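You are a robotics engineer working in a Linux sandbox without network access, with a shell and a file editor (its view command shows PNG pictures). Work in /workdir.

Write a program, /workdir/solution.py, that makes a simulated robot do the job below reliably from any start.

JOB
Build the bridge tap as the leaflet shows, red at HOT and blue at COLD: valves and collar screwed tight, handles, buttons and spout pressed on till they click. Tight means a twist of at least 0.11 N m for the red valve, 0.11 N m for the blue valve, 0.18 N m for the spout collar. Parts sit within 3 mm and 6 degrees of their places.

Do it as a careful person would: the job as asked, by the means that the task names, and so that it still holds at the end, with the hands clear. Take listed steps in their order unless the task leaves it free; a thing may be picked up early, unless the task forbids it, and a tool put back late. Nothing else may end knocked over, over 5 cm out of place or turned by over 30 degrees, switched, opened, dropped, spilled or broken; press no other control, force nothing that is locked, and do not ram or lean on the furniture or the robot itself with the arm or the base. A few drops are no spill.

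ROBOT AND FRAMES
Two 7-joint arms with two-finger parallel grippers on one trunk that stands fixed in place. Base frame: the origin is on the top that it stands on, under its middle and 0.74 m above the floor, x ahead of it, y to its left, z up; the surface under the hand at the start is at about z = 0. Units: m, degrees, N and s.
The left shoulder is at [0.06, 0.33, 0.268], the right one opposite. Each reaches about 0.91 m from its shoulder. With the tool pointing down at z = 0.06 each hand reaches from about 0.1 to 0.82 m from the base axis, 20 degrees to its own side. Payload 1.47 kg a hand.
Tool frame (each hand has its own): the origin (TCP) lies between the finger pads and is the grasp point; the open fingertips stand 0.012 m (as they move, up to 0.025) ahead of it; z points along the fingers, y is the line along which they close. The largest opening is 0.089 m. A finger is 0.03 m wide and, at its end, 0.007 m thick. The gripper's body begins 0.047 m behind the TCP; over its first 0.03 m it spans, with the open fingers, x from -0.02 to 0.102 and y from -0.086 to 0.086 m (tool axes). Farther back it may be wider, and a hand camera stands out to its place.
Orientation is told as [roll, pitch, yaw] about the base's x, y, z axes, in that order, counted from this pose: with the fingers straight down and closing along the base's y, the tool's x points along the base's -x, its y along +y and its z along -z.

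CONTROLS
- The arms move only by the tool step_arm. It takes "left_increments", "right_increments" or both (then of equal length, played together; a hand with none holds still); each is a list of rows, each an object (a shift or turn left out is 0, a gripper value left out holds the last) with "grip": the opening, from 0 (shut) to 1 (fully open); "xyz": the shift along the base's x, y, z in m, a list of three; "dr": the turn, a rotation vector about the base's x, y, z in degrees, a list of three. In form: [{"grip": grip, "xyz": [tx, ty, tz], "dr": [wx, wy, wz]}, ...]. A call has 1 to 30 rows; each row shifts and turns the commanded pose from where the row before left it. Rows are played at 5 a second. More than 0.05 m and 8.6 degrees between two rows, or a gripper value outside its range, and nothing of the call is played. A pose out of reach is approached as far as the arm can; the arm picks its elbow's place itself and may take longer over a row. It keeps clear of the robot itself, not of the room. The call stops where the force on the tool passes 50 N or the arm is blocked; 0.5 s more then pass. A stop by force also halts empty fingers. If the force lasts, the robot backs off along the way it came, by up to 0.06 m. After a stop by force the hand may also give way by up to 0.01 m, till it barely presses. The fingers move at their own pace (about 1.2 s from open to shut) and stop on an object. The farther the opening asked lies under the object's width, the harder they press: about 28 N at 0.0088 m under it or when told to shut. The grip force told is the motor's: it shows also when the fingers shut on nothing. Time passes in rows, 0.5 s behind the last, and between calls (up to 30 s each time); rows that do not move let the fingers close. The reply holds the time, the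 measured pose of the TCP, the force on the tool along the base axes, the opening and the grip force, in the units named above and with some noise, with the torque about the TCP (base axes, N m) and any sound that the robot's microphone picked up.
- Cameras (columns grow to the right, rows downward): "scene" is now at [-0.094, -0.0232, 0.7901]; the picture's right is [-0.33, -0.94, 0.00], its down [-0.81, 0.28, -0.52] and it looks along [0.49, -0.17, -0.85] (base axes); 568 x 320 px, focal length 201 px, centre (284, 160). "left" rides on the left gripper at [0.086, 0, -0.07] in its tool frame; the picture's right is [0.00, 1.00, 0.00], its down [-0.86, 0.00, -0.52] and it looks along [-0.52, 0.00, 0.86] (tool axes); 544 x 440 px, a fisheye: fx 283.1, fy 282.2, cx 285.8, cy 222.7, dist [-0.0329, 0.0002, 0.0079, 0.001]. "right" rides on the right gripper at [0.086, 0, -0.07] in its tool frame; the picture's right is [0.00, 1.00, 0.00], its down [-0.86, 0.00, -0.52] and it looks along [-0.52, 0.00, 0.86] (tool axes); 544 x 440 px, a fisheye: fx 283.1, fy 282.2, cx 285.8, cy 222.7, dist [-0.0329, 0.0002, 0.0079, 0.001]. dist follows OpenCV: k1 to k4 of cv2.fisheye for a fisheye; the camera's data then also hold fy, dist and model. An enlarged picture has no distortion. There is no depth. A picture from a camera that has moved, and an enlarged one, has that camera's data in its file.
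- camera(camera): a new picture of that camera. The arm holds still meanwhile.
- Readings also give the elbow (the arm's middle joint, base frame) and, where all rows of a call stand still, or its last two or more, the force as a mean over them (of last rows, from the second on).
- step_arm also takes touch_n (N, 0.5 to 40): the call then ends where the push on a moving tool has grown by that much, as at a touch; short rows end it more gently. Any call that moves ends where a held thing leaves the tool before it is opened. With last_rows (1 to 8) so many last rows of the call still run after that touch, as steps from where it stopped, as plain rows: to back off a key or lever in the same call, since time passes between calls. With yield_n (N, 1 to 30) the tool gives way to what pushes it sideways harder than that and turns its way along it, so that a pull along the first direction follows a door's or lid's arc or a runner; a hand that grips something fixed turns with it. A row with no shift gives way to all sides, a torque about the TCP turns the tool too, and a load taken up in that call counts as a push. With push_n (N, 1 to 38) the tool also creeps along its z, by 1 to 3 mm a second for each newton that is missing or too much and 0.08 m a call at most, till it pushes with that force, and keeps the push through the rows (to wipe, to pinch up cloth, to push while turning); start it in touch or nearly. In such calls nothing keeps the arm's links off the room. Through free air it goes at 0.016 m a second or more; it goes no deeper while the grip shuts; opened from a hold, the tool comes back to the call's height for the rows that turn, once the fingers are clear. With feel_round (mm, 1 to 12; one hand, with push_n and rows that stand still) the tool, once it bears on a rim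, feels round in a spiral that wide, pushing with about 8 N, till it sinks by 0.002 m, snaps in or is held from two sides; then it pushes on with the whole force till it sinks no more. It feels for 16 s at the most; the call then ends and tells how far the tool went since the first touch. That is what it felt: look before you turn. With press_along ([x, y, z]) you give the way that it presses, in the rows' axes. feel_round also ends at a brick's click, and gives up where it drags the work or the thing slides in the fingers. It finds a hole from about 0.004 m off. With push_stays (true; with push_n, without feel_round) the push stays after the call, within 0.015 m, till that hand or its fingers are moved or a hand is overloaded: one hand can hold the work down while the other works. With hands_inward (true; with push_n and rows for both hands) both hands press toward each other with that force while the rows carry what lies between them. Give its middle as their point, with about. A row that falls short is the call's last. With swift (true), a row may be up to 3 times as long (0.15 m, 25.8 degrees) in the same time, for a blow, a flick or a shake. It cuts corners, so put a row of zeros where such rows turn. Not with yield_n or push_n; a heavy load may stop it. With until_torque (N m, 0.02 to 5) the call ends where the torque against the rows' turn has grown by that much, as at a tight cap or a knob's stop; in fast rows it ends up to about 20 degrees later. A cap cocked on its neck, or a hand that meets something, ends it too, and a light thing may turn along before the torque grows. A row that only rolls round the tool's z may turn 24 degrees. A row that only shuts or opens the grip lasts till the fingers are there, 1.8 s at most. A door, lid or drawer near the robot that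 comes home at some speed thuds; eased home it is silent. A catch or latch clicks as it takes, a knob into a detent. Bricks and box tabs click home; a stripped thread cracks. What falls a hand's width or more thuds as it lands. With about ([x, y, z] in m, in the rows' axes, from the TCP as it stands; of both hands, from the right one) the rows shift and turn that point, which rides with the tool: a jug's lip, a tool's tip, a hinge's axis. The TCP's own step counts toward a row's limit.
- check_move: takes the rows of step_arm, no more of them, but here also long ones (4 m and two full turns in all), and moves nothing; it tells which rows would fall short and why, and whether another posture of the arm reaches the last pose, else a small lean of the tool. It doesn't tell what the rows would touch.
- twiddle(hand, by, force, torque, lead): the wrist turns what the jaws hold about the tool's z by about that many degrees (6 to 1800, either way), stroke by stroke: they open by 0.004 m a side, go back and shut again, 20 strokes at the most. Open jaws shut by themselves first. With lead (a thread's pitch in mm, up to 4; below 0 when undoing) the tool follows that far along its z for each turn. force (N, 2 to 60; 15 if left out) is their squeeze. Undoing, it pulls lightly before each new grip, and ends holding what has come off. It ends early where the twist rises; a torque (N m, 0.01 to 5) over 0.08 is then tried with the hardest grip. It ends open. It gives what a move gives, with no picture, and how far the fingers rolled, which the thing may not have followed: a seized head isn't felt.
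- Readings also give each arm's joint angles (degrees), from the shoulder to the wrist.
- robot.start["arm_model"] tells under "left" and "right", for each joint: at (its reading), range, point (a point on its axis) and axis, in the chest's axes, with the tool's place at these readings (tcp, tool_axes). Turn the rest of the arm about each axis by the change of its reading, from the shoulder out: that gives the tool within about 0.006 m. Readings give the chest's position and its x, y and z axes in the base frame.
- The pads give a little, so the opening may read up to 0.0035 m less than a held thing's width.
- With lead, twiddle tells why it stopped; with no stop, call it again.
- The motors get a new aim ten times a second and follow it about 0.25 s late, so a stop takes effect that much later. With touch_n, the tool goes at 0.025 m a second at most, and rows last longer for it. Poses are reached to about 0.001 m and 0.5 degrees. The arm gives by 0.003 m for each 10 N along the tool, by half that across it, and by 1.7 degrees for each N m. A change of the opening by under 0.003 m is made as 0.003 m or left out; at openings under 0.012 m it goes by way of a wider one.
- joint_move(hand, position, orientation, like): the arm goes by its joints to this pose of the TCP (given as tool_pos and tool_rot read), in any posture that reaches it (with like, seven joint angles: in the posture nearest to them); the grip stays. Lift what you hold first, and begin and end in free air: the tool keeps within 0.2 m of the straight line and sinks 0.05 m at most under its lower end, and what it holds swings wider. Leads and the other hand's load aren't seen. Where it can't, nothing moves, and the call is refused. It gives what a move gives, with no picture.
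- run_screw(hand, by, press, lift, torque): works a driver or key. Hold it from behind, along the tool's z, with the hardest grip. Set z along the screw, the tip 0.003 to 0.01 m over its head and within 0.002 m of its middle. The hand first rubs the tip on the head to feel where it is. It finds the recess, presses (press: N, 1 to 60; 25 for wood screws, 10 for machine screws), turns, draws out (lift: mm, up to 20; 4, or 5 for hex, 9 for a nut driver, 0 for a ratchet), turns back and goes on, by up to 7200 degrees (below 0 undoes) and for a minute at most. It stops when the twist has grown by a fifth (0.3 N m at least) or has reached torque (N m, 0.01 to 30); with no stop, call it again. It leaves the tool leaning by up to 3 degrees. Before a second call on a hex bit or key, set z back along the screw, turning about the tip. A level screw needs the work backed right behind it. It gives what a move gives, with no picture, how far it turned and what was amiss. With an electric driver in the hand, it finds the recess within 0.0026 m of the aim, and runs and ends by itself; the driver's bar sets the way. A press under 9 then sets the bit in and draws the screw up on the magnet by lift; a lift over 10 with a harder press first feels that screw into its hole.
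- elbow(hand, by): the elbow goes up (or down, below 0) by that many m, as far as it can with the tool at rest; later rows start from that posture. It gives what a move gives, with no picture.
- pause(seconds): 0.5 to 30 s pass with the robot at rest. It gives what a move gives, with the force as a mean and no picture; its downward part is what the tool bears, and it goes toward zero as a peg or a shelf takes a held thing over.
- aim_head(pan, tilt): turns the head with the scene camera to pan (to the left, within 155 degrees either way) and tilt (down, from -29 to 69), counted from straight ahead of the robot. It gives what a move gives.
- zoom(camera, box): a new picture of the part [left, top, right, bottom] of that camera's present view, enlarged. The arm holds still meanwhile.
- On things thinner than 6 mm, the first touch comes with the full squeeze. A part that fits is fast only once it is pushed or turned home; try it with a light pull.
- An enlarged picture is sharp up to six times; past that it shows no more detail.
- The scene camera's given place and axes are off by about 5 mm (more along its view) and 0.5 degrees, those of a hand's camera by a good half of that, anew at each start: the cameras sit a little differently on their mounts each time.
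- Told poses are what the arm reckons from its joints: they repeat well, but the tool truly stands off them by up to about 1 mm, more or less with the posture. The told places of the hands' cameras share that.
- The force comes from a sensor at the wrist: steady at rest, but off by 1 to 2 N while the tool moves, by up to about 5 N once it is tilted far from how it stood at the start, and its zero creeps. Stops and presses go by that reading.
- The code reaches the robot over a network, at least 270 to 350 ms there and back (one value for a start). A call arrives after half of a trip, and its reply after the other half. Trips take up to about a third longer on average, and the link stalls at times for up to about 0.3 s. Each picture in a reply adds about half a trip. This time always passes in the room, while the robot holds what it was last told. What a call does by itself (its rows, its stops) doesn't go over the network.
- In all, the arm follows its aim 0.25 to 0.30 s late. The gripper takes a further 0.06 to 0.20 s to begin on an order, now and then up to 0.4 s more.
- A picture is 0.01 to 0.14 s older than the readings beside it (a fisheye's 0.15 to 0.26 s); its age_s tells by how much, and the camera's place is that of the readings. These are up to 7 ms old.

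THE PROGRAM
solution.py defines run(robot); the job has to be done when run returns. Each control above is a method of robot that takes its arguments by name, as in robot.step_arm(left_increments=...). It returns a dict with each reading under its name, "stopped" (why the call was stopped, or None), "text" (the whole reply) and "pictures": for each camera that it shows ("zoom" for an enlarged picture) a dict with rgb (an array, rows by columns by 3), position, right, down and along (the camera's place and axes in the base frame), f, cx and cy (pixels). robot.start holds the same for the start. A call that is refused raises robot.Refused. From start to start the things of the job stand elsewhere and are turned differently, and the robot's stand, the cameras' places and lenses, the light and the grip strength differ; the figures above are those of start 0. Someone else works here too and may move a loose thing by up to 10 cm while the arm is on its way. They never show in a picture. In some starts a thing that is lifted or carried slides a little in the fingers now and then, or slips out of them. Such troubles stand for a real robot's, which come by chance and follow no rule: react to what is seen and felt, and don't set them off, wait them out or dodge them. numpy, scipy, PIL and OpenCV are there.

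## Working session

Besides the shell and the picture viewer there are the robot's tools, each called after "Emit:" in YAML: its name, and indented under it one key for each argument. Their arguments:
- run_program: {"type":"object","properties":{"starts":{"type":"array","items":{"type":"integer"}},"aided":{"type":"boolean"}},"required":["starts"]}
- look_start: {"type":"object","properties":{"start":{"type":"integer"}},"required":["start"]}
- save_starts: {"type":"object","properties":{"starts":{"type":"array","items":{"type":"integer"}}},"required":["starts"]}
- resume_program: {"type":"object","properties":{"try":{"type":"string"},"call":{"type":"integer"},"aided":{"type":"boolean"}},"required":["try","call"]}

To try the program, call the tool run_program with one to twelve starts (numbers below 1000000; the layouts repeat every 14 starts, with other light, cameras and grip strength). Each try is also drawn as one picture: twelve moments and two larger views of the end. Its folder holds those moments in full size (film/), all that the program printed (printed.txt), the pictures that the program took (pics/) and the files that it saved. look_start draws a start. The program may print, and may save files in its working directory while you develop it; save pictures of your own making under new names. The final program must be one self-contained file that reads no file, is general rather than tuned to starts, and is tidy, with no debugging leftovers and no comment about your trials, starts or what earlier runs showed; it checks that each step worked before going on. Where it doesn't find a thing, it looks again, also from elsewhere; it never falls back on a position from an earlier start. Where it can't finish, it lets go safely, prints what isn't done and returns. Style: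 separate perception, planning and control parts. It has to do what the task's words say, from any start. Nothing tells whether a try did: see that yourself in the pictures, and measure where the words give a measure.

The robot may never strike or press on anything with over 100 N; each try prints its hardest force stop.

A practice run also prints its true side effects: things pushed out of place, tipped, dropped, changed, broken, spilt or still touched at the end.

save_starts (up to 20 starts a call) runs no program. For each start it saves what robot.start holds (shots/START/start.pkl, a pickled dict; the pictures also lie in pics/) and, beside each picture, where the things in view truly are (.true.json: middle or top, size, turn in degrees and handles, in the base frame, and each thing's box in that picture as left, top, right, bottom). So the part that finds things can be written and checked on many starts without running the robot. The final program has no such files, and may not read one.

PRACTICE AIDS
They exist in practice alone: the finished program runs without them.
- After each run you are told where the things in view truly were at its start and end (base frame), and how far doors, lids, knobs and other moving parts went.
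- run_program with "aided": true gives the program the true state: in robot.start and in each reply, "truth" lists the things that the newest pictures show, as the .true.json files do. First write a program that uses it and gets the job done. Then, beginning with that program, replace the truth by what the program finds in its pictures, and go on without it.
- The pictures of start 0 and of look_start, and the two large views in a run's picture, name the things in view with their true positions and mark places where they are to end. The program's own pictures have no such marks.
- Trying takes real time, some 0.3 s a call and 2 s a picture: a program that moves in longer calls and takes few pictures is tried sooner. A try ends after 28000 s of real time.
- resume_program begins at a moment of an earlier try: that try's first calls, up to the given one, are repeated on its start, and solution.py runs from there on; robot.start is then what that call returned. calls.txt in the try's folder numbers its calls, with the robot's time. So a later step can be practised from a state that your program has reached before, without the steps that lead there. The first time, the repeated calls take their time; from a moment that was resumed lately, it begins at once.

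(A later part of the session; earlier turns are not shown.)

```bash
cd /workdir; cat src/a_head.py src/b_parts.py src/b_room.py
```

```text
"""Builds the bridge tap: valves, shrouds, handles, buttons, bush, collar, spout.

The file has five parts: geometry, perception, planning, control and the job.
Lengths are in metres unless a name says otherwise; poses are 4 x 4 matrices.
"""
import collections
import contextlib
import functools
import itertools
import warnings
from dataclasses import dataclass

import cv2
import numpy as np
from scipy.sparse.csgraph import dijkstra
from scipy.spatial import ConvexHull
from scipy.spatial.distance import cdist
from scipy.spatial.transform import Rotation

MM = 0.001
UP = np.array([0.0, 0.0, 1.0])
TOOL_DOWN = np.diag([-1.0, 1.0, -1.0])
HANDS = ("left", "right")
COLOURS = ("table", "copper", "wood", "brass", "red", "blue", "white", "paper", "dark")


class Trouble(Exception):
    """A step did not work; the text says why."""


class Refusal(Trouble):
    """The robot would not do a move."""


# ======================================================================
# GEOMETRY
# ======================================================================

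def unit(v):
    v = np.asarray(v, float)
    return v / np.maximum(np.linalg.norm(v, axis=-1, keepdims=True), 1e-12)


def pose(position=(0, 0, 0), axes=None):
    T = np.eye(4)
    T[:3, 3] = position
    if axes is not None:
        T[:3, :3] = axes
    return T


def spin(axis, degrees):
    """The rotation matrix of a turn about an axis."""
    return Rotation.from_rotvec(unit(axis) * np.radians(degrees)).as_matrix()


def turned(axis, degrees):
    return pose(axes=spin(axis, degrees))


def inverse(T):
    return pose(-T[:3, :3].T @ T[:3, 3], T[:3, :3].T)


def apply(T, points):
    """Points carried by one pose, or by each of many."""
    if T.ndim == 3:
        return points @ T[:, :3, :3].transpose(0, 2, 1) + T[:, None, :3, 3]
    return np.asarray(points, float) @ T[:3, :3].T + T[:3, 3]


def shifted(T, shift):
    return pose(T[:3, 3] + shift, T[:3, :3])


def raised(T, height):
    return shifted(T, UP * height)


def nudged(T, step):
    """T shifted by step[:3] and turned about its own origin by the rotation vector step[3:]; or by many steps."""
    moved = np.tile(T, step.shape[:-1] + (1, 1))
    moved[..., :3, :3] = Rotation.from_rotvec(step[..., 3:]).as_matrix() @ T[:3, :3]
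    moved[..., :3, 3] += step[..., :3]
    return moved


def difference(goal, T):
    """The step with which nudged takes T to goal."""
    turn = Rotation.from_matrix(goal[:3, :3] @ T[:3, :3].T).as_rotvec()
    return np.r_[goal[:3, 3] - T[:3, 3], turn]


def axes_from(z, x):
    """Right-handed axes with this z and with x as near to the given one as can be."""
    z = unit(z)
    y = unit(np.cross(z, x))
    return np.column_stack([np.cross(y, z), y, z])


def level(degrees):
    """The level direction with this compass angle."""
    return np.array([np.cos(np.radians(degrees)), np.sin(np.radians(degrees)), 0.0])


def heading(v):
    return np.degrees(np.arctan2(v[1], v[0]))


def angle(a, b):
    return np.degrees(np.arccos(np.clip(unit(a) @ unit(b), -1, 1)))


def wrap(degrees, period=360.0):
    return (degrees + period / 2) % period - period / 2


def apart(a, b):
    """The level distance between two points."""
    return float(np.hypot(a[0] - b[0], a[1] - b[1]))


class Lathe:
    """A body turned about z. Profiles are (radius, height) pairs in mm, from the foot up.

    A smooth one runs on into its neighbours and has no rims.
    """

    def __init__(self, outer, bore=None, sides=48, place=None, colour="copper", smooth=False):
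        self.outer = np.array(outer, float) * MM
        solid = [(0, outer[0][1]), (0, outer[-1][1])]
        self.bore = np.array(bore or solid, float) * MM
        self.sides, self.colour, self.smooth = sides, colour, smooth
        self.place = np.eye(4) if place is None else place

    def rings(self, profile):
        a = np.arange(self.sides) * 2 * np.pi / self.sides
        return np.array([np.c_[r * np.cos(a), r * np.sin(a), np.full(self.sides, z)] for r, z in profile])

    def edges(self):
        """Both ends of each edge and the normals of the two faces that meet there."""
        profile = np.vstack([self.outer, self.bore[::-1]])
        rings = self.rings(profile)
        above, beside = np.roll(rings, -1, 0), np.roll(rings, -1, 1)
        faces = unit(np.cross(np.roll(above, -1, 1) - rings, above - beside))
        round_ = profile[:, 0] > 0
        steep = (np.abs(np.roll(profile[:, 1], -1) - profile[:, 1]) > 1e-5) & round_
        hoops = [a[round_ & (not self.smooth)].reshape(-1, 3) for a in (rings, beside, faces, np.roll(faces, 1, 0))]
        seams = [a[steep].reshape(-1, 3) for a in (rings, above, faces, np.roll(faces, 1, 1))]
        return [np.vstack(pair) for pair in zip(hoops, seams)]

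    def holds(self, p, skin):
        r = np.hypot(p[..., 0], p[..., 1])
        z = p[..., 2]
        inner = np.interp(z, self.bore[:, 1], self.bore[:, 0])
        return ((z > self.outer[0, 1] + skin) & (z < self.outer[-1, 1] - skin)
                & (r < np.interp(z, self.outer[:, 1], self.outer[:, 0]) - skin)
                & ((r > inner + skin) | (inner == 0)))

    def hides(self, points, eye):
        """Which points this piece hides from an eye; all in the piece's own frame."""
        low, high = self.outer[[0, -1], 1]
        rays, towards = unit(eye - points), UP * (low + high) / 2 - points
        nearest = (towards * rays).sum(1)
        inside = self.outer[:, 0].max() ** 2 + (high - low) ** 2 / 4 - (towards ** 2).sum(1) + nearest ** 2
        half = np.sqrt(np.maximum(inside, 0))
        first, last = np.maximum(nearest - half, 0.0005), np.minimum(nearest + half, np.linalg.norm(eye - points, axis=1))
        met = last > first
        depth = first[met, None] + (last - first)[met, None] * np.linspace(0, 1, 28) ** 1.5
        met[met] = self.holds(points[met, None] + rays[met, None] * depth[..., None], 0.0003).any(1)
        return met

    def lumps(self):
        """Point sets whose convex hulls make up the body."""
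        rings = self.rings(self.outer)[:, ::max(1, self.sides // 24)]
        return [rings[i:i + 2].reshape(-1, 3) for i in range(len(rings) - 1)]

    def block(self):
        """The pose, half sizes and corner radius of a rounded box around the body."""
        low, high = self.outer[[0, -1], 1]
        return self.place @ pose(UP * (low + high) / 2), (0, 0, (high - low) / 2), self.outer[:, 0].max()


class Prism:
    """A convex outline (anticlockwise, mm) drawn out along z between two heights."""

    def __init__(self, outline, low, high, place=None, colour="wood"):
        self.outline = np.array(outline, float) * MM
        self.low, self.high = min(low, high) * MM, max(low, high) * MM
        side = unit(np.roll(self.outline, -1, 0) - self.outline)
        self.normals = np.c_[side[:, 1], -side[:, 0], np.zeros(len(side))]
        self.faces = np.vstack([self.normals, UP, -UP])
        self.bounds = np.r_[(self.outline * self.normals[:, :2]).sum(1), self.high, -self.low]
        self.place = np.eye(4) if place is None else place
        self.colour = colour

    def ring(self, z):
        return np.c_[self.outline, np.full(len(self.outline), z)]

    def edges(self):
        foot, top, up = self.ring(self.low), self.ring(self.high), np.tile(UP, (len(self.outline), 1))
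        return [np.vstack(column) for column in zip(
            (foot, np.roll(foot, -1, 0), self.normals, -up), (top, np.roll(top, -1, 0), self.normals, up),
            (foot, top, self.normals, np.roll(self.normals, 1, 0)))]

    def holds(self, p, skin):
        return (p @ self.faces.T < self.bounds - skin).all(-1)

    def hides(self, points, eye):
        rate = (eye - points) @ self.faces.T + 1e-12
        share = (self.bounds - 0.0003 - points @ self.faces.T) / rate
        return np.where(rate < 0, share, 0).max(1, initial=0) < np.where(rate > 0, share, 1).min(1, initial=1)

    def lumps(self):
        return [np.vstack([self.ring(self.low), self.ring(self.high)])]

    def block(self):
        low, high = np.r_[self.outline.min(0), self.low], np.r_[self.outline.max(0), self.high]
        return self.place @ pose((low + high) / 2), (high - low) / 2, 0.0


def rectangle(x0, x1, y0, y1, corner=0.0):
    """The outline of a rectangle, with rounded corners if a radius is given."""
    centres = ((x1 - corner, y1 - corner), (x0 + corner, y1 - corner),
               (x0 + corner, y0 + corner), (x1 - corner, y0 + corner))
    return [(x, y) + corner * level(90 * k + a)[:2]
            for k, (x, y) in enumerate(centres) for a in ((0, 30, 60, 90) if corner else (0,))]


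class Shape:
    """A rigid thing made of pieces, with sample points along all of its edges."""

    def __init__(self, pieces, spacing=0.0015):
        self.pieces = pieces
        rows = []
        for piece in pieces:
            start, end, left, right = piece.edges()
            count = np.maximum(1, (np.linalg.norm(end - start, axis=1) / spacing + 0.13).astype(int))
            edge = np.repeat(np.arange(len(count)), count)
            along = np.concatenate([(np.arange(n) + 0.5) / n for n in count])[:, None]
            axes = piece.place[:3, :3].T
            rows.append((apply(piece.place, start[edge] * (1 - along) + end[edge] * along),
                         unit(end - start)[edge] @ axes, left[edge] @ axes, right[edge] @ axes))
        self.points, self.tangents, self.left, self.right = (np.concatenate(column) for column in zip(*rows))
        self.sharp = (self.left * self.right).sum(1) < np.cos(np.radians(38))
        self.lumps = [(apply(p.place, lump), p.colour) for p in pieces for lump in p.lumps()]
        self.colours = sorted({piece.colour for piece in pieces})
        self.blocks = [piece.block() for piece in pieces]
        self.cloud = np.vstack([lump for lump, _ in self.lumps])
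        self.middle = (self.cloud.min(0) + self.cloud.max(0)) / 2
        self.radius = np.linalg.norm(self.cloud - self.middle, axis=1).max()

    def skin(self):
        """Points spread over the surface, their normals and colours, and the area that each stands for."""
        hulls = [(ConvexHull(lump, qhull_options="QJ"), colour) for lump, colour in self.lumps]
        corners = np.vstack([hull.points[hull.simplices] for hull, _ in hulls])
        normals = np.vstack([hull.equations[:, :3] for hull, _ in hulls])
        colours = np.concatenate([np.full(len(hull.simplices), COLOURS.index(c)) for hull, c in hulls])
        areas = np.linalg.norm(np.cross(corners[:, 1] - corners[:, 0], corners[:, 2] - corners[:, 0]), axis=1) / 2
        face = np.searchsorted(np.cumsum(areas), (np.arange(8000) + 0.5) / 8000 * areas.sum())
        points = np.einsum("nk,nki->ni", np.random.default_rng(0).dirichlet((1, 1, 1), len(face)), corners[face])
        true = np.flatnonzero(self.holds(points - 0.0005 * normals[face], 0)
                              & ~self.holds(points + 0.0005 * normals[face], 0))
        kept = true[np.linspace(0, len(true) - 1, 840).astype(int)]
        return points[kept], normals[face[kept]], colours[face[kept]], areas.sum() * len(true) / 8000 / len(kept)

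    def holds(self, points, skin):
        """Which points are inside by more than skin."""
        return np.any([piece.holds(apply(inverse(piece.place), points), skin) for piece in self.pieces], axis=0)

    def hides(self, points, eye):
        """Which points this shape hides from an eye; all in the shape's own frame."""
        hidden = np.zeros(len(points), bool)
        near = np.linalg.norm(np.cross(self.middle - points, unit(eye - points)), axis=1) < self.radius
        for piece in self.pieces if near.any() else ():
            into, rest = inverse(piece.place), near & ~hidden
            hidden[rest] = piece.hides(apply(into, points[rest]), apply(into, eye))
        return hidden


def fingertip(gap):
    """How far the fingertips stand ahead of the TCP at an opening."""
    return float(np.sqrt(0.055 ** 2 - (gap / 2 - 0.009) ** 2) - 0.0302)


@functools.lru_cache(maxsize=64)
def fingers_shape(gap):
    """The ends of both fingers at an opening, in the tool frame."""
    half, tip, flat = gap / 2 / MM, fingertip(gap) / MM, turned((1, 0, 0), 90)
    layers = ((rectangle(-14.73, 14.73, tip - 38.5, tip - 1.15, 2.8), 0, 2),
              (rectangle(-16.1, 16.1, tip - 40, tip, 3.9), 2, 6.9),
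              (rectangle(-8, 8, tip - 38, tip - 11.5), 6.9, 13.9))
    return Shape([Prism(face, side * (half + inner), side * (half + outer), flat, "dark")
                  for side in (-1, 1) for face, inner, outer in layers], 0.001)


def valve_shape(colour):
    return Shape([Lathe([(7.6, 0), (8.9, 1.4), (8.9, 20)], colour=colour),
                  Lathe([(13.88, 20), (13.88, 30.3)], sides=6, colour="brass"),
                  Lathe([(9.4, 30.3), (9.4, 42)], colour=colour),
                  Lathe([(4, 42), (4, 65), (3, 66)], sides=24, colour="brass")])


def handle_shape():
    ball = [(5.65 * np.cos(a), 24.2 + 5.65 * np.sin(a)) for a in np.radians([-35, -10, 10, 30, 50, 70, 89])]
    arms = [Lathe([(3.6, 9), (3.6, 20)] + ball, sides=24,
                  place=turned(UP, 90 * k) @ pose((0, 0, 0.012), spin((0, 1, 0), 90))) for k in range(4)]
    return Shape([Lathe([(10, 0), (10, 22)], [(0, 0), (0, 16), (6.3, 16), (6.3, 20.75), (7.6, 22)])] + arms)


def button_shape(colour):
    return Shape([Lathe([(5.5, 0), (5.5, 5.6)], colour=colour),
                  Lathe([(9.5, 5.6), (9.5, 13.6), (8.2, 15.5)], colour=colour)])


def shroud_shape():
    return Shape([Lathe([(19.6, 0), (19.6, 3), (18.5, 5.5), (18.5, 20.8), (16.9, 26), (14, 29.5), (9, 31)],
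                        [(4.7, 0), (4.7, 31)])])


def bush_shape():
    return Shape([Lathe([(12.6, 0), (12.6, 15.5), (15, 15.5), (15, 25)], [(9.3, 0), (9.3, 23.8), (10.5, 25)],
                        colour="white")])


def collar_shape():
    return Shape([Lathe([(20.9, 0), (20.9, 25.3)], [(16.5, 0), (16.5, 19.5), (9.55, 19.5), (9.55, 23.6), (11.2, 25.3)])])


def tube(points, radius):
    """A bent pipe along points given in mm."""
    points = np.array(points, float)
    return [Lathe([(radius, 0), (radius, np.linalg.norm(b - a))], sides=24, smooth=True,
                  place=pose(a * MM, axes_from(b - a, (0, 1, 0)))) for a, b in zip(points, points[1:])]


def spout_shape():
    bow = [(50 - 50 * np.cos(a), 0, 105.5 + 50 * np.sin(a)) for a in np.radians(np.arange(0, 181, 15))]
    return Shape([Lathe([(6.8, 0), (8.7, 2.6), (8.7, 30)], colour="brass"), Lathe([(13.4, 30), (13.4, 34), (11, 46)])]
                 + tube([(0, 0, 46)] + bow + [(100, 0, 92.5)], 10.95)
                 + [Lathe([(11.8, 78.5), (11.8, 92.5)], place=pose((0.1, 0, 0)))], 0.002)


def tap_shape():
    pieces = [Prism(rectangle(-50, 50, -145, 145), 0, 29.5),
              Lathe([(19, 83.7), (19, 117.4)], [(0, 83.7), (0, 100), (13, 100), (13, 117.4)]),
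              Lathe([(16, 117.4), (16, 129.6)], [(13, 117.4), (13, 128.7), (14.4, 129.6)], colour="brass")]
    for side in (-1, 1):
        foot = pose((0, side * 0.09, 0))
        pieces += [Lathe([(26, 29.5), (26, 31.5), (12.8, 40.5), (12.8, 83.5)], place=foot),
                   Lathe([(20, 83.5), (20, 115)], [(0, 83.5), (0, 92), (9.55, 92), (9.55, 113.25), (11.15, 115)],
                         place=foot),
                   Prism(rectangle(-48, -30, -21, 21), 29.4, 29.6, foot, "paper"),
                   Lathe([(10, 18), (10, 72)], sides=24, place=pose((0, 0, 0.094), spin((1, 0, 0), 90 * side)))]
    return Shape(pieces, 0.002)


def leaflet_shape():
    front = pose((-0.0965, 0, 0), spin((0, 1, 0), 29.7))
    return Shape([Prism(rectangle(0, 2, -210, 210), 0, 304, front, "paper"),
                  Prism(rectangle(-95, 97, -210, 210), 0, 2, colour="paper")], 0.005)


def mast_shape():
    """The robot's own camera mast, in the base frame."""
    lean = pose((-0.005, 0, 0.115), spin((0, 1, 0), -9.8))
    return Shape([Lathe([(54, 0), (54, 70)], colour="dark"), Lathe([(33, 70), (33, 95)], colour="dark"),
                  Prism(rectangle(-118, 71, -33, 33), 93, 119, colour="dark"),
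                  Lathe([(23, 0), (23, 600)], place=lean, colour="dark"),
                  Lathe([(80, 590), (80, 740)], place=lean, colour="dark")], 0.02)


def stretch(*corners):
    """Points 1 mm apart along a line through corners given as (x, z) in mm."""
    corners = np.array([(x, 0, z) for x, z in corners], float)
    return np.vstack([np.linspace(a, b, round(np.linalg.norm(b - a)), endpoint=False)
                      for a, b in zip(corners, corners[1:])] + [corners[-1]]) * MM


@dataclass(frozen=True, eq=False)
class Hold:
    """Where the fingers may take a part.

    The pads close on a line and must cover so many of its points; their opening is then between
    least and width. They close along the y of one of the frames, or square to the part's axis if there are none.
    A firm hold lets the part be pressed home in the fingers.
    """
    least: float
    width: float
    line: np.ndarray
    cover: int
    frames: tuple = ()
    firm: bool = True

    def fits(self, gap):
        """Whether fingers that have shut to this opening hold the part as they should."""
        return self.least - 0.004 < gap < self.width + 0.0025


def about_axis(*turns):
    return tuple(spin(UP, turn) for turn in turns)


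@dataclass(eq=False)
class Kind:
    """A sort of thing.

    period is the turn about its axis after which it looks the same (0 if it is round), rests are
    the pairs of tilt (about y) and roll (about its axis) in which it is set out, and falls those
    in which it may lie after a fall. bed is the block that it may stand in; a block's hole is
    where the foot of such a part is.
    """
    name: str
    shape: Shape
    period: float
    holds: tuple = ()
    rests: tuple = ((0, 0),)
    falls: tuple = ()
    count: int = 1
    bed: object = None
    hole: tuple = None


@dataclass(eq=False)
class Thing:
    """A thing at a pose; trust tells how well it was seen there, and is above 1 if beyond doubt."""
    kind: Kind
    place: np.ndarray
    trust: float = 0.0

    @property
    def screen(self):
        return self.kind.shape, self.place

    @property
    def middle(self):
        return apply(self.place, self.kind.shape.middle)


@dataclass(eq=False)
class Seat:
    """Where a part goes on the tap: side is 1 at HOT, -1 at COLD and 0 between them.

    The heights are those of the part's foot when it is just clear of its seat, when the fingers take
    it no lower, when it rests loosely and when it is home. A screwed part has a pitch and the twist
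    that makes it tight.
    """
    kind: Kind
    side: int
    mouth: float
    carried: float
    rest: float
    home: float
    clicks: bool = False
    pitch: float = 0.0
    tight: float = 0.0

    @property
    def name(self):
        return self.kind.name + ("", " at HOT", " at COLD")[self.side]


MAST = mast_shape()
TAP = Kind("tap", tap_shape(), 180)
LEAFLET = Kind("leaflet", leaflet_shape(), 360)
VALVE_BLOCK = Kind("valve block", Shape([Prism(rectangle(-55, 55, -25, 25), 0, 20)], 0.003), 180,
                   hole=(0.028, 0, 0.008))
SPOUT_BLOCK = Kind("spout block", Shape([Prism(rectangle(-60, 60, -35, 35), 0, 40)], 0.003), 180,
                   hole=(0.031, 0, 0.01))
BY_HEXAGON = Hold(0.024, 0.0278, stretch((0, 20.5), (0, 29.5)), 6, about_axis(*range(0, 360, 15)))
BY_THREAD = Hold(0.0178, 0.0178, stretch((0, 2), (0, 19)), 6)
BY_ENDS = Hold(0.064, 0.067, np.outer((0, 0.066), UP), 2,
               tuple(spin(UP, 30 + turn) @ spin((1, 0, 0), 90 + skew + flip)
                     for turn in (0, 60, 120) for skew in (0, -7, 7, -14, 14, -21, 21) for flip in (0, 180)))
BY_HEAD = Hold(0.019, 0.019, stretch((0, 8), (0, 14)), 4, firm=False)
BY_BALLS = Hold(0.044, 0.0455, stretch((0, 11), (0, 13)), 3, about_axis(45, 135, 225, 315))
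BY_PIPE = Hold(0.022, 0.022, stretch((0, 45), (0, 110), (3.8, 129), (14.6, 145.4), (31, 156)), 20,
               about_axis(0, 90, 180, 270))
RED_VALVE, BLUE_VALVE = (Kind(f"{colour} valve", valve_shape(colour), 60, (BY_HEXAGON, BY_ENDS, BY_THREAD),
                              rests=((0, 0), (90, 30)), bed=VALVE_BLOCK) for colour in ("red", "blue"))
RED_BUTTON, BLUE_BUTTON = (Kind(f"{colour} index button", button_shape(colour), 0, (BY_HEAD,),
                                falls=((90, 0), (180, 0))) for colour in ("red", "blue"))
SHROUD = Kind("valve shroud", shroud_shape(), 0, (Hold(0.037, 0.0375, stretch((0, 7), (0, 21)), 9),),
              falls=((93, 0), (180, 0)), count=2)
HANDLE = Kind("cross handle", handle_shape(), 90, (BY_BALLS,), falls=((180, 0),), count=2)
BUSH = Kind("nylon bush", bush_shape(), 0, (Hold(0.03, 0.03, stretch((0, 16), (0, 25)), 6),),
            falls=((81, 0), (180, 0)))
COLLAR = Kind("spout collar", collar_shape(), 0, (Hold(0.0412, 0.0418, stretch((0, 1), (0, 25)), 12),),
              falls=((90, 0), (180, 0)))
SPOUT = Kind("swan neck spout", spout_shape(), 360, (BY_PIPE,), falls=((90, 90), (90, -90)), bed=SPOUT_BLOCK)
BLOCKS = (SPOUT_BLOCK, VALVE_BLOCK)
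PARTS = (SPOUT, RED_VALVE, BLUE_VALVE, HANDLE, COLLAR, SHROUD, BUSH, RED_BUTTON, BLUE_BUTTON)
PILLAR_SPACING = 0.09

# The steps of the leaflet, in its order.
SEATS = (Seat(RED_VALVE, 1, 0.115, 0.106, 0.101, 0.095, pitch=0.002, tight=0.11),
         Seat(BLUE_VALVE, -1, 0.115, 0.106, 0.101, 0.095, pitch=0.002, tight=0.11),
         Seat(SHROUD, 1, 0.161, 0.116, 0.115, 0.115),
         Seat(SHROUD, -1, 0.161, 0.116, 0.115, 0.115),
         Seat(HANDLE, 1, 0.161, 0.151, 0.151, 0.1498, clicks=True),
         Seat(HANDLE, -1, 0.161, 0.151, 0.151, 0.1498, clicks=True),
         Seat(RED_BUTTON, 1, 0.172, 0.1685, 0.1682, 0.167, clicks=True),
         Seat(BLUE_BUTTON, -1, 0.172, 0.1685, 0.1682, 0.167, clicks=True),
         Seat(BUSH, 0, 0.1296, 0.119, 0.114, 0.114),
         Seat(COLLAR, 0, 0.139, 0.1245, 0.1245, 0.12, pitch=0.0015, tight=0.18),
         Seat(SPOUT, 0, 0.1453, 0.1165, 0.1165, 0.1155, clicks=True))


class Obstacles:
    """Rounded boxes to keep clear of."""

    def __init__(self, blocks):
        places, halves, corners = (np.array(column) for column in zip(*blocks))
        self.centres, self.axes, self.halves, self.corners = places[:, :3, 3], places[:, :3, :3], halves, corners
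        self.radii = np.linalg.norm(halves, axis=1) + corners

    def clearance(self, spheres, far=0.04):
        """How far each sphere is from the nearest box; far at the most."""
        flat = spheres.reshape(-1, 4)
        low, high = (flat[:, :3] - flat[:, 3:]).min(0, initial=9), (flat[:, :3] + flat[:, 3:]).max(0, initial=-9)
        near = np.flatnonzero(np.linalg.norm(np.clip(self.centres, low, high) - self.centres, axis=1) < self.radii + far)
        i, k = np.nonzero(cdist(flat[:, :3], self.centres[near]) < flat[:, 3:] + self.radii[near] + far)
        k = near[k]
        q = np.abs(np.einsum("ni,nij->nj", flat[i, :3] - self.centres[k], self.axes[k])) - self.halves[k]
        side = np.hypot(*np.maximum(q[:, :2], 0).T) + np.minimum(q[:, :2].max(1), 0) - self.corners[k]
        gap = np.hypot(np.maximum(side, 0), np.maximum(q[:, 2], 0)) + np.minimum(np.maximum(side, q[:, 2]), 0)
        least = np.full(len(flat), far)
        np.minimum.at(least, i, gap - flat[i, 3])
        return least.reshape(spheres.shape[:-1])


class Table:
    """The table top: x runs towards the wall behind it."""

    def __init__(self, place, depth, width):
        self.place, self.half = place, np.array([depth, width]) / 2

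    def inside(self, points):
        """How far points are within the table's edges."""
        return (self.half - np.abs(apply(inverse(self.place), points)[..., :2])).min(-1)

    def cells(self, spacing):
        """Points spread evenly over the top."""
        x, y = (np.arange(spacing - half, half - spacing / 2, spacing) for half in self.half)
        return apply(self.place, np.stack(np.meshgrid(x, y, [0.0]), -1).reshape(-1, 3))

    def blocks(self):
        """The top itself, the wall behind it and whatever stands at its ends."""
        x, y = self.half
        return [(self.place @ pose(centre), half, 0.0) for centre, half in (
            ((0, 0, -0.5), (2, 2, 0.5)), ((x + 0.48, 0, 1), (0.5, 2, 1)),
            ((0, y + 0.55, 0), (2, 0.5, 0.2)), ((0, -y - 0.55, 0), (2, 0.5, 0.2)))]


def blocks_of(things):
    return [(thing.place @ place, half, corner) for thing in things for place, half, corner in thing.kind.shape.blocks]
```

```bash
cd /workdir; cat src/c_vision.py src/h_control.py
```

```text
# ======================================================================
# PERCEPTION
# ======================================================================

# Each colour as a stretch between two pairs of colour ratios, counted from the table's, and its width.
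HUES = {"table": ((0, 0), (0.1, 0.07), 0.08), "copper": ((0.12, -0.015), (0.72, 0.215), 0.09),
        "wood": ((0.22, 0.11), (0.42, 0.2), 0.065), "brass": ((0.15, 0.13), (0.4, 0.36), 0.12),
        "red": ((0.75, 0), (1.7, 0.13), 0.17), "blue": ((-0.15, -0.24), (-0.8, -0.52), 0.17),
        "white": ((0.02, -0.08), (0.16, 0), 0.08), "paper": ((0.1, -0.04), (0.24, 0.06), 0.075)}


class View:
    """A picture without distortion, with its camera's pose (x right, y down, z along).

    body holds spheres that covered the robot when it was taken, screens the shapes and poses
    of the fingers in front of the camera, and ground the tone that the table has for this camera.
    """

    def __init__(self, picture, camera, body=np.zeros((0, 4)), screens=(), ground=None):
        self.rgb, self.camera, self.body, self.screens = picture["rgb"], camera, body, tuple(screens)
        self.f, self.centre = picture["f"], np.array([picture["cx"], picture["cy"]]) - 0.5
        self.size, self.ground, self.slopes = np.array(self.rgb.shape[1::-1]), ground, {}

    @property
    def eye(self):
        return self.camera[:3, 3]

    def tones(self):
        """Brightness and two colour ratios, on a log scale so that shade matters little."""
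        log = cv2.GaussianBlur(np.log(self.rgb.astype(np.float32) + 24), (0, 0), 0.8)
        r, g, b = np.moveaxis(log, 2, 0)
        return np.dstack([(r + g + b) / 3 * 0.6, (r - g) * 1.3, (g - b) * 0.7]).astype(np.float32)

    def likeness(self):
        """For each pixel and each of the colours, how much it looks like it: 0 to 1."""
        light, ratios = self.tones[..., 0] - self.ground[0], self.tones[..., 1:] - self.ground[1:]
        maps = {"dark": np.clip(-(light + 0.45) / 0.15, 0, 1)}
        for colour, (start, end, width) in HUES.items():
            off, run = ratios - np.float32(start), np.float32(end) - np.float32(start)
            off -= np.clip(off @ run / (run @ run), 0, 1)[..., None] * run
            maps[colour] = 1 / (1 + ((off[..., 0] ** 2 + off[..., 1] ** 2) / width ** 2) ** 2)
        around = cv2.medianBlur(np.uint8(np.clip(light * 100 + 128, 0, 255)), 2 * min(int(0.035 * self.f / self.eye[2]), 120) + 1)
        bright = np.clip((light - (around.astype(np.float32) - 128) / 100 - 0.03) / 0.07, 0, 1)
        maps["table"] = np.maximum(maps["table"] * (1 - 0.8 * bright), 0.5 * maps["dark"])
        for metal in ("copper", "brass"):
            maps[metal] = np.maximum(maps[metal], 0.9 * bright * maps["white"])
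        maps["paper"] = np.maximum(maps["paper"], 0.6 * (1 - maps["table"]))
        maps["white"] = np.maximum(maps["white"] * (0.6 + 0.4 * bright) * (1 - maps["dark"]), 0.9 * maps["table"])
        return np.dstack([maps[colour] for colour in COLOURS]).astype(np.float32)

    def slope(self, blur):
        """The change of the tones along columns and rows over a distance of so many pixels."""
        blur = float(max(1, round(blur)))
        if blur not in self.slopes:
            soft = cv2.GaussianBlur(self.tones, (0, 0), blur)
            self.slopes[blur] = np.stack(np.gradient(soft, axis=(1, 0)), 2) * 2.5 * blur
        return self.slopes[blur]

    def blind(self):
        """Where the robot's arms and its mast are in the picture."""
        pixels = np.stack(np.meshgrid(*(np.arange(1.5, n, 4) for n in self.size)), -1)
        mask = blocked(self.eye, self.rays(pixels), self.body + (0, 0, 0, 0.003)).astype(np.uint8)
        mask = cv2.resize(mask, tuple(self.size), interpolation=cv2.INTER_NEAREST)
        return silhouette(self, MAST, np.eye(4), mask) > 0

    def sees(self, pixels):
        """Which pixels are in the picture and not on the robot."""
        return self.shows(pixels) & ~self.read(self.blind, pixels)

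    def commonest_tone(self, pixels):
        tones = self.read(self.tones, pixels[::1 + len(pixels) // 1000])
        alike = cdist(tones * (0.1, 1, 1), tones * (0.1, 1, 1)) < 0.05
        return np.median(tones[alike[alike.sum(1).argmax()]], axis=0)

    def project(self, points):
        p = (np.asarray(points) - self.eye) @ self.camera[:3, :3]
        return self.centre + self.f * p[..., :2] / np.maximum(p[..., 2:], 0.005)

    def rays(self, pixels):
        xy = (np.asarray(pixels, float) - self.centre) / self.f
        return unit(np.concatenate([xy, np.ones_like(xy[..., :1])], -1) @ self.camera[:3, :3].T)

    def on_level(self, pixels, z):
        """Where these pixels lie if they are at this height."""
        rays = self.rays(pixels)
        return self.eye + rays * (z - self.eye[2]) / np.minimum(rays[..., 2:], -1e-3)

    def shows(self, pixels):
        column, row = pixels[..., 0], pixels[..., 1]
        return (column > 2) & (row > 2) & (column < self.size[0] - 3) & (row < self.size[1] - 3)

    def scale(self, point):
        """Pixels for each metre at this point."""
        return self.f / max((point - self.eye) @ self.camera[:3, 2], 0.02)

    def read(self, image, pixels):
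        """The values of an image at the nearest pixels."""
        whole = np.clip(pixels + 0.5, 0, self.size - 1).astype(int)
        return image[whole[..., 1], whole[..., 0]]

    def sample(self, image, pixels):
        """The values of an image between pixels."""
        pixels = pixels.astype(np.float32)
        return cv2.remap(image, pixels[..., 0], pixels[..., 1], cv2.INTER_LINEAR,
                         borderMode=cv2.BORDER_REPLICATE)


def blocked(eye, rays, spheres):
    """Which rays from an eye pass through one of the spheres."""
    towards = spheres[:, :3] - eye
    distance = np.linalg.norm(towards, axis=1)
    outside = distance > spheres[:, 3] + 0.012
    cones = np.sqrt(1 - (spheres[outside, 3] / distance[outside]) ** 2)
    return (rays @ unit(towards[outside]).T > cones).any(-1)


def stitched(views):
    """One view made of several that were taken from one place, with their exposures evened out."""
    first = views[0]
    corners = np.vstack([first.project(view.eye + view.rays([(3, 3), view.size - 4])) for view in views])
    low = np.sort(corners, 0)[len(corners) // 4 - 1]
    size = tuple((np.sort(corners, 0)[-len(corners) // 4] - low).astype(int))
    whole, filled = np.zeros(size[::-1] + (3,), np.float32), np.zeros(size[::-1], bool)
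    for view in views:
        ratio = first.f / view.f
        warp = np.c_[np.eye(2) * ratio, first.centre - low - ratio * view.centre]
        part = cv2.warpAffine(view.rgb.astype(np.float32) + 1, warp, size, borderValue=(np.nan,) * 3)
        here = np.isfinite(part).all(2)
        if (here & filled).any():
            part *= np.median(whole[here & filled] / part[here & filled], axis=0)
        whole[here & ~filled] = part[here & ~filled]
        filled |= here
    cx, cy = first.centre - low + 0.5
    return View({"rgb": whole, "f": first.f, "cx": cx, "cy": cy}, first.camera, first.body, first.screens, first.ground)


def silhouette(view, shape, T, canvas=None, colour=None):
    """Marks the pixels that a shape covers, or its pieces of one colour."""
    canvas = np.zeros(view.rgb.shape[:2], np.uint8) if canvas is None else canvas
    for lump in (apply(T, lump) for lump, its in shape.lumps if colour in (None, its)):
        depth = (lump - view.eye) @ view.camera[:3, 2] - 0.01
        ahead = depth > 0
        if not ahead.any() or np.linalg.norm(lump.mean(0) - view.eye) < np.ptp(lump, axis=0).min() / 2:
            continue
        share = (depth[ahead, None] / (depth[ahead, None] - depth[~ahead]))[..., None]
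        cuts = lump[ahead, None] * (1 - share) + lump[~ahead] * share
        corners = view.project(np.vstack([lump[ahead], cuts.reshape(-1, 3)]))
        cv2.fillConvexPoly(canvas, cv2.convexHull((corners * 8).astype(np.int32)), 1, shift=3)
    return canvas


def unhidden(view, points, screens):
    """Which points the view shows, with neither the robot nor one of these shapes before them."""
    index = np.flatnonzero(view.sees(view.project(points)))
    for shape, place in (*screens, *view.screens):
        into = inverse(place)
        index = index[~shape.hides(apply(into, points[index]), apply(into, view.eye))]
    return index


class Trace:
    """The edges that a shape at a pose makes in a view, kept in a frame that can then be moved."""

    def __init__(self, view, shape, T, screens=(), frame=None, most=300):
        sight = apply(inverse(T), view.eye) - shape.points
        left, right = (shape.left * sight).sum(1) > 0, (shape.right * sight).sum(1) > 0
        index = np.flatnonzero((left != right) | (shape.sharp & left))
        index = index[view.sees(view.project(apply(T, shape.points[index])))]
        index = index[::1 + len(index) // (2 * most)]
        index = index[unhidden(view, apply(T, shape.points[index]), ((shape, T), *screens))]
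        local = np.eye(4) if frame is None else inverse(frame) @ T
        self.view, self.scale = view, view.scale(apply(T, shape.middle))
        self.points, self.tangents = apply(local, shape.points[index]), shape.tangents[index] @ local[:3, :3].T

    def __len__(self):
        return len(self.points)

    def keep(self, chosen):
        self.points, self.tangents = self.points[chosen], self.tangents[chosen]
        return self

    def pixels(self, T):
        return self.view.project(apply(T, self.points))

    def drawn(self, T):
        """The pixels of the edges and their normals there, for one pose of the frame or for many."""
        pixels = self.pixels(T)
        along = unit(self.view.project(apply(T, self.points + self.tangents * 1e-4)) - pixels)
        return pixels, along[..., ::-1] * (-1, 1)

    def support(self, T, blur):
        """How well the picture's edges, blurred by a length, bear out each point: 0 to 1."""
        pixels, normals = self.drawn(T)
        slope = self.view.read(self.view.slope(blur * self.scale), pixels)
        across = (slope[..., 0, :] * normals[..., :1] + slope[..., 1, :] * normals[..., 1:]) ** 2
        along = (slope[..., 0, :] * normals[..., 1:] - slope[..., 1, :] * normals[..., :1]) ** 2
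        return across.sum(-1) / (across.sum(-1) + 4 * along.sum(-1) + 0.01)

    def nearest_edges(self, T, reach):
        """For each point the offset (pixels) of the likeliest edge within reach, and its weight."""
        pixels, normals = self.drawn(T)
        offsets = np.arange(-np.ceil(reach) - 2, np.ceil(reach) + 3)
        line, along = pixels[:, None] + normals[:, None] * offsets[:, None], normals[:, None, ::-1] * (1, -1)
        tones = sum(self.view.sample(self.view.tones, line + along * s) for s in (-1.2, 0, 1.2)) / 3
        strength = np.linalg.norm(tones[:, 2:] - tones[:, :-2], axis=2)
        before, middle, after = strength[:, :-2], strength[:, 1:-1], strength[:, 2:]
        merit = np.where((middle >= before) & (middle > after), middle / (middle + 0.06), 0)
        best = (merit * np.exp(-0.7 * (offsets[2:-2] / reach) ** 2)).argmax(1)
        a, b, c, merit = (values[np.arange(len(best)), best] for values in (before, middle, after, merit))
        fraction = np.clip(0.5 * (a - c) / np.minimum(a - 2 * b + c, -1e-9), -0.5, 0.5)
        return offsets[2:-2][best] + fraction, np.where(b > 0.018, merit, 0)


def best_supported(traces, poses, blur, penalties=0.0):
    """The one of many poses at which the traces lie best on edges."""
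    batches = np.array_split(np.asarray(poses), 1 + len(poses) // 500)
    sums = [sum(trace.support(batch, blur).sum(1) for trace in traces) for batch in batches]
    return poses[(np.concatenate(sums) - penalties).argmax()]


def fit(traces, place, count, reaches):
    """Moves the traces' frame till they lie on edges; gives its pose and the share of points that do.

    place turns count numbers into a pose; each number is expected to stay within about 1.
    """
    traces, numbers, share = [trace for trace in traces if len(trace)], np.zeros(count), 0.0
    for reach in reaches if traces else ():
        T, rows = place(numbers), []
        moved = [place(numbers + step) for step in np.eye(count) * 0.01]
        for trace in traces:
            span = max(2.0, reach * trace.scale)
            pixels, normals = trace.drawn(T)
            slopes = ((trace.pixels(np.array(moved)) - pixels) * normals).sum(2).T / 0.01
            rows.append((*trace.nearest_edges(T, span), slopes, np.full(len(trace), span / 3)))
        offsets, merits, J, spread = (np.concatenate(column) for column in zip(*rows))
        step = np.zeros(count)
        for _ in range(6):
            weights = merits / (1 + ((offsets - J @ step) / spread) ** 2) ** 2 / (4 * spread) ** 2
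            step = np.linalg.solve(J.T * weights @ J + np.eye(count), J.T * weights @ offsets - numbers)
        numbers = numbers + step
        share = float(np.mean((np.abs(offsets - J @ step) < 1.5 * spread) & (merits > 0.3)))
    return place(numbers), share


def freed(T, shifts=(), turns=(), about=(0, 0, 0)):
    """A place function for fit: T may shift along vectors and turn by rotation vectors (degrees) about a point."""
    steps = np.array([np.r_[v, 0, 0, 0] for v in shifts] + [np.r_[0, 0, 0, np.radians(v)] for v in turns])
    pivot = pose(about)
    return (lambda numbers: nudged(T @ pivot, numbers @ steps) @ inverse(pivot)), len(steps)


def finger_trace(picture, mount, gap):
    """The outline of the fingertips against what is behind them, in the tool frame."""
    view, shape = View(picture, mount), fingers_shape(gap)
    view.blind = np.zeros(view.rgb.shape[:2], bool)
    trace = Trace(view, shape, np.eye(4), most=600)
    pixels, normals = trace.drawn(np.eye(4))
    covered = view.read(silhouette(view, shape, np.eye(4)), pixels[:, None] + normals[:, None] * [[-2.5], [2.5]])
    return trace.keep((covered[:, 0] != covered[:, 1]) & (trace.points[:, 2] > fingertip(gap) - 0.024))


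def true_mount(mount, shots):
    """Where a camera truly sits on its hand, from pictures of the fingers and their openings."""
    traces, axes = [finger_trace(picture, mount, gap) for picture, gap in shots], mount[:3, :3].T
    shifts = np.array(list(itertools.product(range(-8, 9), range(-8, 9), range(-18, 19, 2)))) * MM @ axes
    T = best_supported(traces, np.array([pose(shift) for shift in shifts]), 0.0006)
    T, share = fit(traces, *freed(T, axes * 0.004, axes * 0.25, mount[:3, 3]), (0.003, 0.002, 0.001, 0.0006, 0.0004))
    return inverse(T) @ mount, share
# ======================================================================
# CONTROL
# ======================================================================

FULL_GAP = 0.0888
SIDEWAYS_GIVE = np.array([0.0002, 0.0002, 0.0])


def camera_pose(picture):
    return pose(picture["position"], axes_from(picture["along"], picture["right"]))


class Link:
    """The line to the robot; it keeps the newest readings and counts the clicks that are heard."""

    def __init__(self, robot):
        self.robot, self.readings, self.clicks = robot, dict(robot.start), 0
        self.hands = [Hand(self, side) for side in HANDS]

    def call(self, name, **arguments):
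        try:
            reply = getattr(self.robot, name)(**arguments)
        except self.robot.Refused as refusal:
            raise Refusal(f"{name} was refused: {refusal}") from None
        self.readings.update(reply)
        self.clicks += any(sound in str(reply.get("heard")) for sound in ("snap", "click"))
        return reply


class Hand:
    """One arm with its gripper and its camera.

    target is the pose that the tool was last told, and load the thing that it holds, placed in the tool frame.
    """

    def __init__(self, link, side):
        self.link, self.side, self.load = link, side, None
        start = link.robot.start
        self.arm = Arm(start["arm_model"][side], pose(start["chest position"], np.transpose(start["chest axes"])))
        self.lens = start["pictures"][side]
        self.told_mount = inverse(self.tool) @ camera_pose(self.lens)
        self.mount, self.target = self.told_mount, self.tool

    def reading(self, name):
        return np.array(self.link.readings[f"{self.side}_{name}"], float)

    @property
    def tool(self):
        turn = Rotation.from_euler("xyz", self.reading("tool_rot"), degrees=True)
        return pose(self.reading("tool_pos"), turn.as_matrix() @ TOOL_DOWN)

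    @property
    def joints(self):
        return self.reading("joint angles")

    @property
    def gap(self):
        return float(self.reading("finger_gap"))

    @property
    def force(self):
        return self.reading("contact_force")

    @property
    def other(self):
        return next(hand for hand in self.link.hands if hand is not self)

    @property
    def spheres(self):
        return self.arm.spheres(self.joints, self.gap)

    @property
    def held(self):
        """The thing in the fingers, placed in the base frame."""
        return Thing(self.load.kind, self.tool @ self.load.place)

    @property
    def empty(self):
        return self.gap < 0.008

    def checked(self, reply, may_stop=False):
        """Whether a move was stopped; it is trouble if it may not be, or if the load is lost."""
        if self.load and (self.empty or "left the tool" in (reply["stopped"] or "")):
            raise Trouble(f"the {self.load.kind.name} slipped out of the fingers")
        if reply["stopped"] and not may_stop:
            raise Trouble(f"the {self.side} arm was stopped: {reply['stopped']}")
        return bool(reply["stopped"])

    def play(self, rows, **options):
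        """Plays rows; true if one of the options ended them."""
        return self.checked(self.link.call("step_arm", **{f"{self.side}_increments": rows}, **options), bool(options))

    def move(self, step, count=1, rest=0, **options):
        """Moves the tool by a step, as nudged takes it, in so many rows and then rests for some more."""
        row = {"xyz": (step[:3] / count).tolist(), "dr": np.degrees(step[3:] / count).tolist()}
        way = nudged(self.target, np.outer(np.linspace(0, 1, 400), step))
        self.target = way[-1]
        stopped = self.play([row] * count + [{}] * rest, **options)
        if stopped:
            self.target = way[np.linalg.norm((way - self.tool) * (0.1, 0.1, 0.1, 1), axis=(1, 2)).argmin()]
        return stopped

    def glide(self, goal, stride=0.02, **options):
        """Moves the tool straight to a pose."""
        lag = difference(self.target, self.tool)
        if np.linalg.norm(lag[:3]) > 0.005 or np.linalg.norm(lag[3:]) > np.radians(4):
            self.target = self.tool
        step = difference(goal, self.target)
        count = max(np.linalg.norm(step[:3]) / stride, np.degrees(np.linalg.norm(step[3:])) / 8)
        return self.move(step, int(np.clip(np.ceil(count), 1, 28)), **options)

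    def creep(self, goal):
        """Moves the tool gently to a pose, where nothing should be in its way."""
        if self.glide(goal, 0.005, touch_n=7):
            raise Trouble(f"the {self.side} hand met something")

    def shift(self, shift):
        self.move(np.r_[shift, 0, 0, 0], rest=2)

    def relieve(self):
        """Takes the strain off the tool, by telling it to be where it is."""
        if np.linalg.norm((self.tool - self.target)[:3, 3]) > 0.0012:
            self.shift((self.tool - self.target)[:3, 3])

    def lower(self, depth):
        """Lowers the tool gently and gives way sideways where its load rubs; true if it got that far."""
        zero, floor = self.force, self.tool[2, 3] - depth
        self.glide(raised(self.target, floor - OVERSHOOT - self.target[2, 3]), 0.003, touch_n=3)
        for _ in range(9):
            force = self.force - zero
            if self.tool[2, 3] < floor + 0.0012:
                break
            self.shift(force * SIDEWAYS_GIVE - UP * np.clip((7 - force[2]) * 0.0004, -0.001, 0.0018))
        return self.tool[2, 3] < floor + 0.002

    def grip(self, gap):
        self.play([{"grip": float(np.clip(gap / FULL_GAP, 0, 1))}])

    def swing(self, posture):
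        """Goes by the joints to a posture; false if the arm took quite another one."""
        goal = self.arm.tool([posture])[0]
        with warnings.catch_warnings():
            warnings.simplefilter("ignore")
            turn = Rotation.from_matrix(goal[:3, :3] @ TOOL_DOWN).as_euler("xyz", degrees=True)
        reply = self.link.call("joint_move", hand=self.side, position=goal[:3, 3].tolist(),
                               orientation=turn.tolist(), like=[float(q) for q in posture])
        self.target = goal
        self.checked(reply)
        return np.linalg.norm(self.spheres - self.arm.spheres(posture, self.gap), axis=1).max() < 0.07

    def follow(self, route, hop):
        """Follows a route in hops so short that the joints go straight; false if the arm strayed from it."""
        postures = [posture for a, b in zip(route, route[1:])
                    for posture in np.linspace(a, b, 2 + int(np.abs(b - a) @ JOINT_SWEEP / hop))[1:]]
        followed = all(self.swing(posture) for posture in postures)
        self.play([{}])
        return followed

    def press(self, zero):
        """Presses down harder and harder till something clicks; true if it did."""
        clicks, top = self.link.clicks, self.tool[2, 3]
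        for _ in range(18):
            force = self.force - zero
            if self.link.clicks > clicks or np.linalg.norm(force) > 43 or self.tool[2, 3] < top - 0.007:
                break
            self.shift(force * SIDEWAYS_GIVE * 0.7 - UP * (0.003 if force[2] < 10 else 0.0015))
        self.relieve()
        return self.link.clicks > clicks

    def turn(self, degrees, pitch, pace, **options):
        """Turns the tool clockwise about the vertical, following a thread; gives how far it went."""
        count, before = int(np.ceil(abs(degrees) / pace)), heading(self.tool[:3, 0])
        self.move(np.array([0, 0, -pitch * degrees / 360, 0, 0, -np.radians(degrees)]), count, 2 * (count == 1), **options)
        return degrees / 2 + wrap(before - heading(self.tool[:3, 0]) - degrees / 2)

    def pixel_of(self, point):
        """Where a point is in the fisheye picture."""
        x, y, z = apply(inverse(self.tool @ self.mount), point)
        off = np.arctan2(np.hypot(x, y), z)
        bent = off * (1 + sum(k * off ** (2 * n + 2) for n, k in enumerate(self.lens["dist"])))
        return np.array([self.lens["cx"], self.lens["cy"]]) + self.lens["f"] * bent * unit([x, y])

    def picture(self, centre, half):
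        """An enlarged picture of a square of the fisheye picture."""
        centre = np.clip(centre, half, np.array(self.lens["rgb"].shape[1::-1]) - half)
        box = [int(v) for v in np.r_[centre - half, centre + half]]
        return self.link.call("zoom", camera=self.side, box=box)["pictures"]["zoom"]

    def zoom(self, centre, half):
        picture = self.picture(centre, half)
        tool, own = camera_pose(picture) @ inverse(self.told_mount), self.spheres
        own = own[np.linalg.norm(own[:, :3] - apply(tool, (0, 0, 0.01)), axis=1) > 0.04 + 0.3 * self.gap]
        return View(picture, tool @ self.mount, np.vstack([own, self.other.spheres]),
                    [(fingers_shape(self.gap), tool)])

    def framing(self, point, radius):
        """The middle and half size of the square that shows what is within a radius of a point."""
        distance = np.linalg.norm(point - (self.tool @ self.mount)[:3, 3])
        return self.pixel_of(point), np.clip(self.lens["f"] * np.arctan(radius / distance), 40, 170)

    def look(self, point, radius):
        return self.zoom(*self.framing(point, radius))

    def look_about(self):
        """A view of most of what the camera can see."""
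        centre, half = np.array([self.lens["cx"], self.lens["cy"]]), 0.35 * self.lens["f"]
        return stitched([self.zoom(centre + 0.97 * half * np.array(corner), half)
                         for corner in itertools.product((-1, 1), (-1, 1))])

    def calibrate(self):
        """Finds where the camera truly sits, from the look of the fingers; true if they were made out."""
        shots = []
        for gap in (FULL_GAP, 0.04, 0.016):
            self.grip(gap)
            self.play([{}])
            shots.append((self.picture(*self.framing(apply(self.tool, (0, 0, 0.005)), 0.03 + gap / 2)), self.gap))
        mount, share = true_mount(self.told_mount, shots)
        if share > 0.7:
            self.mount = mount
        return share > 0.7
```

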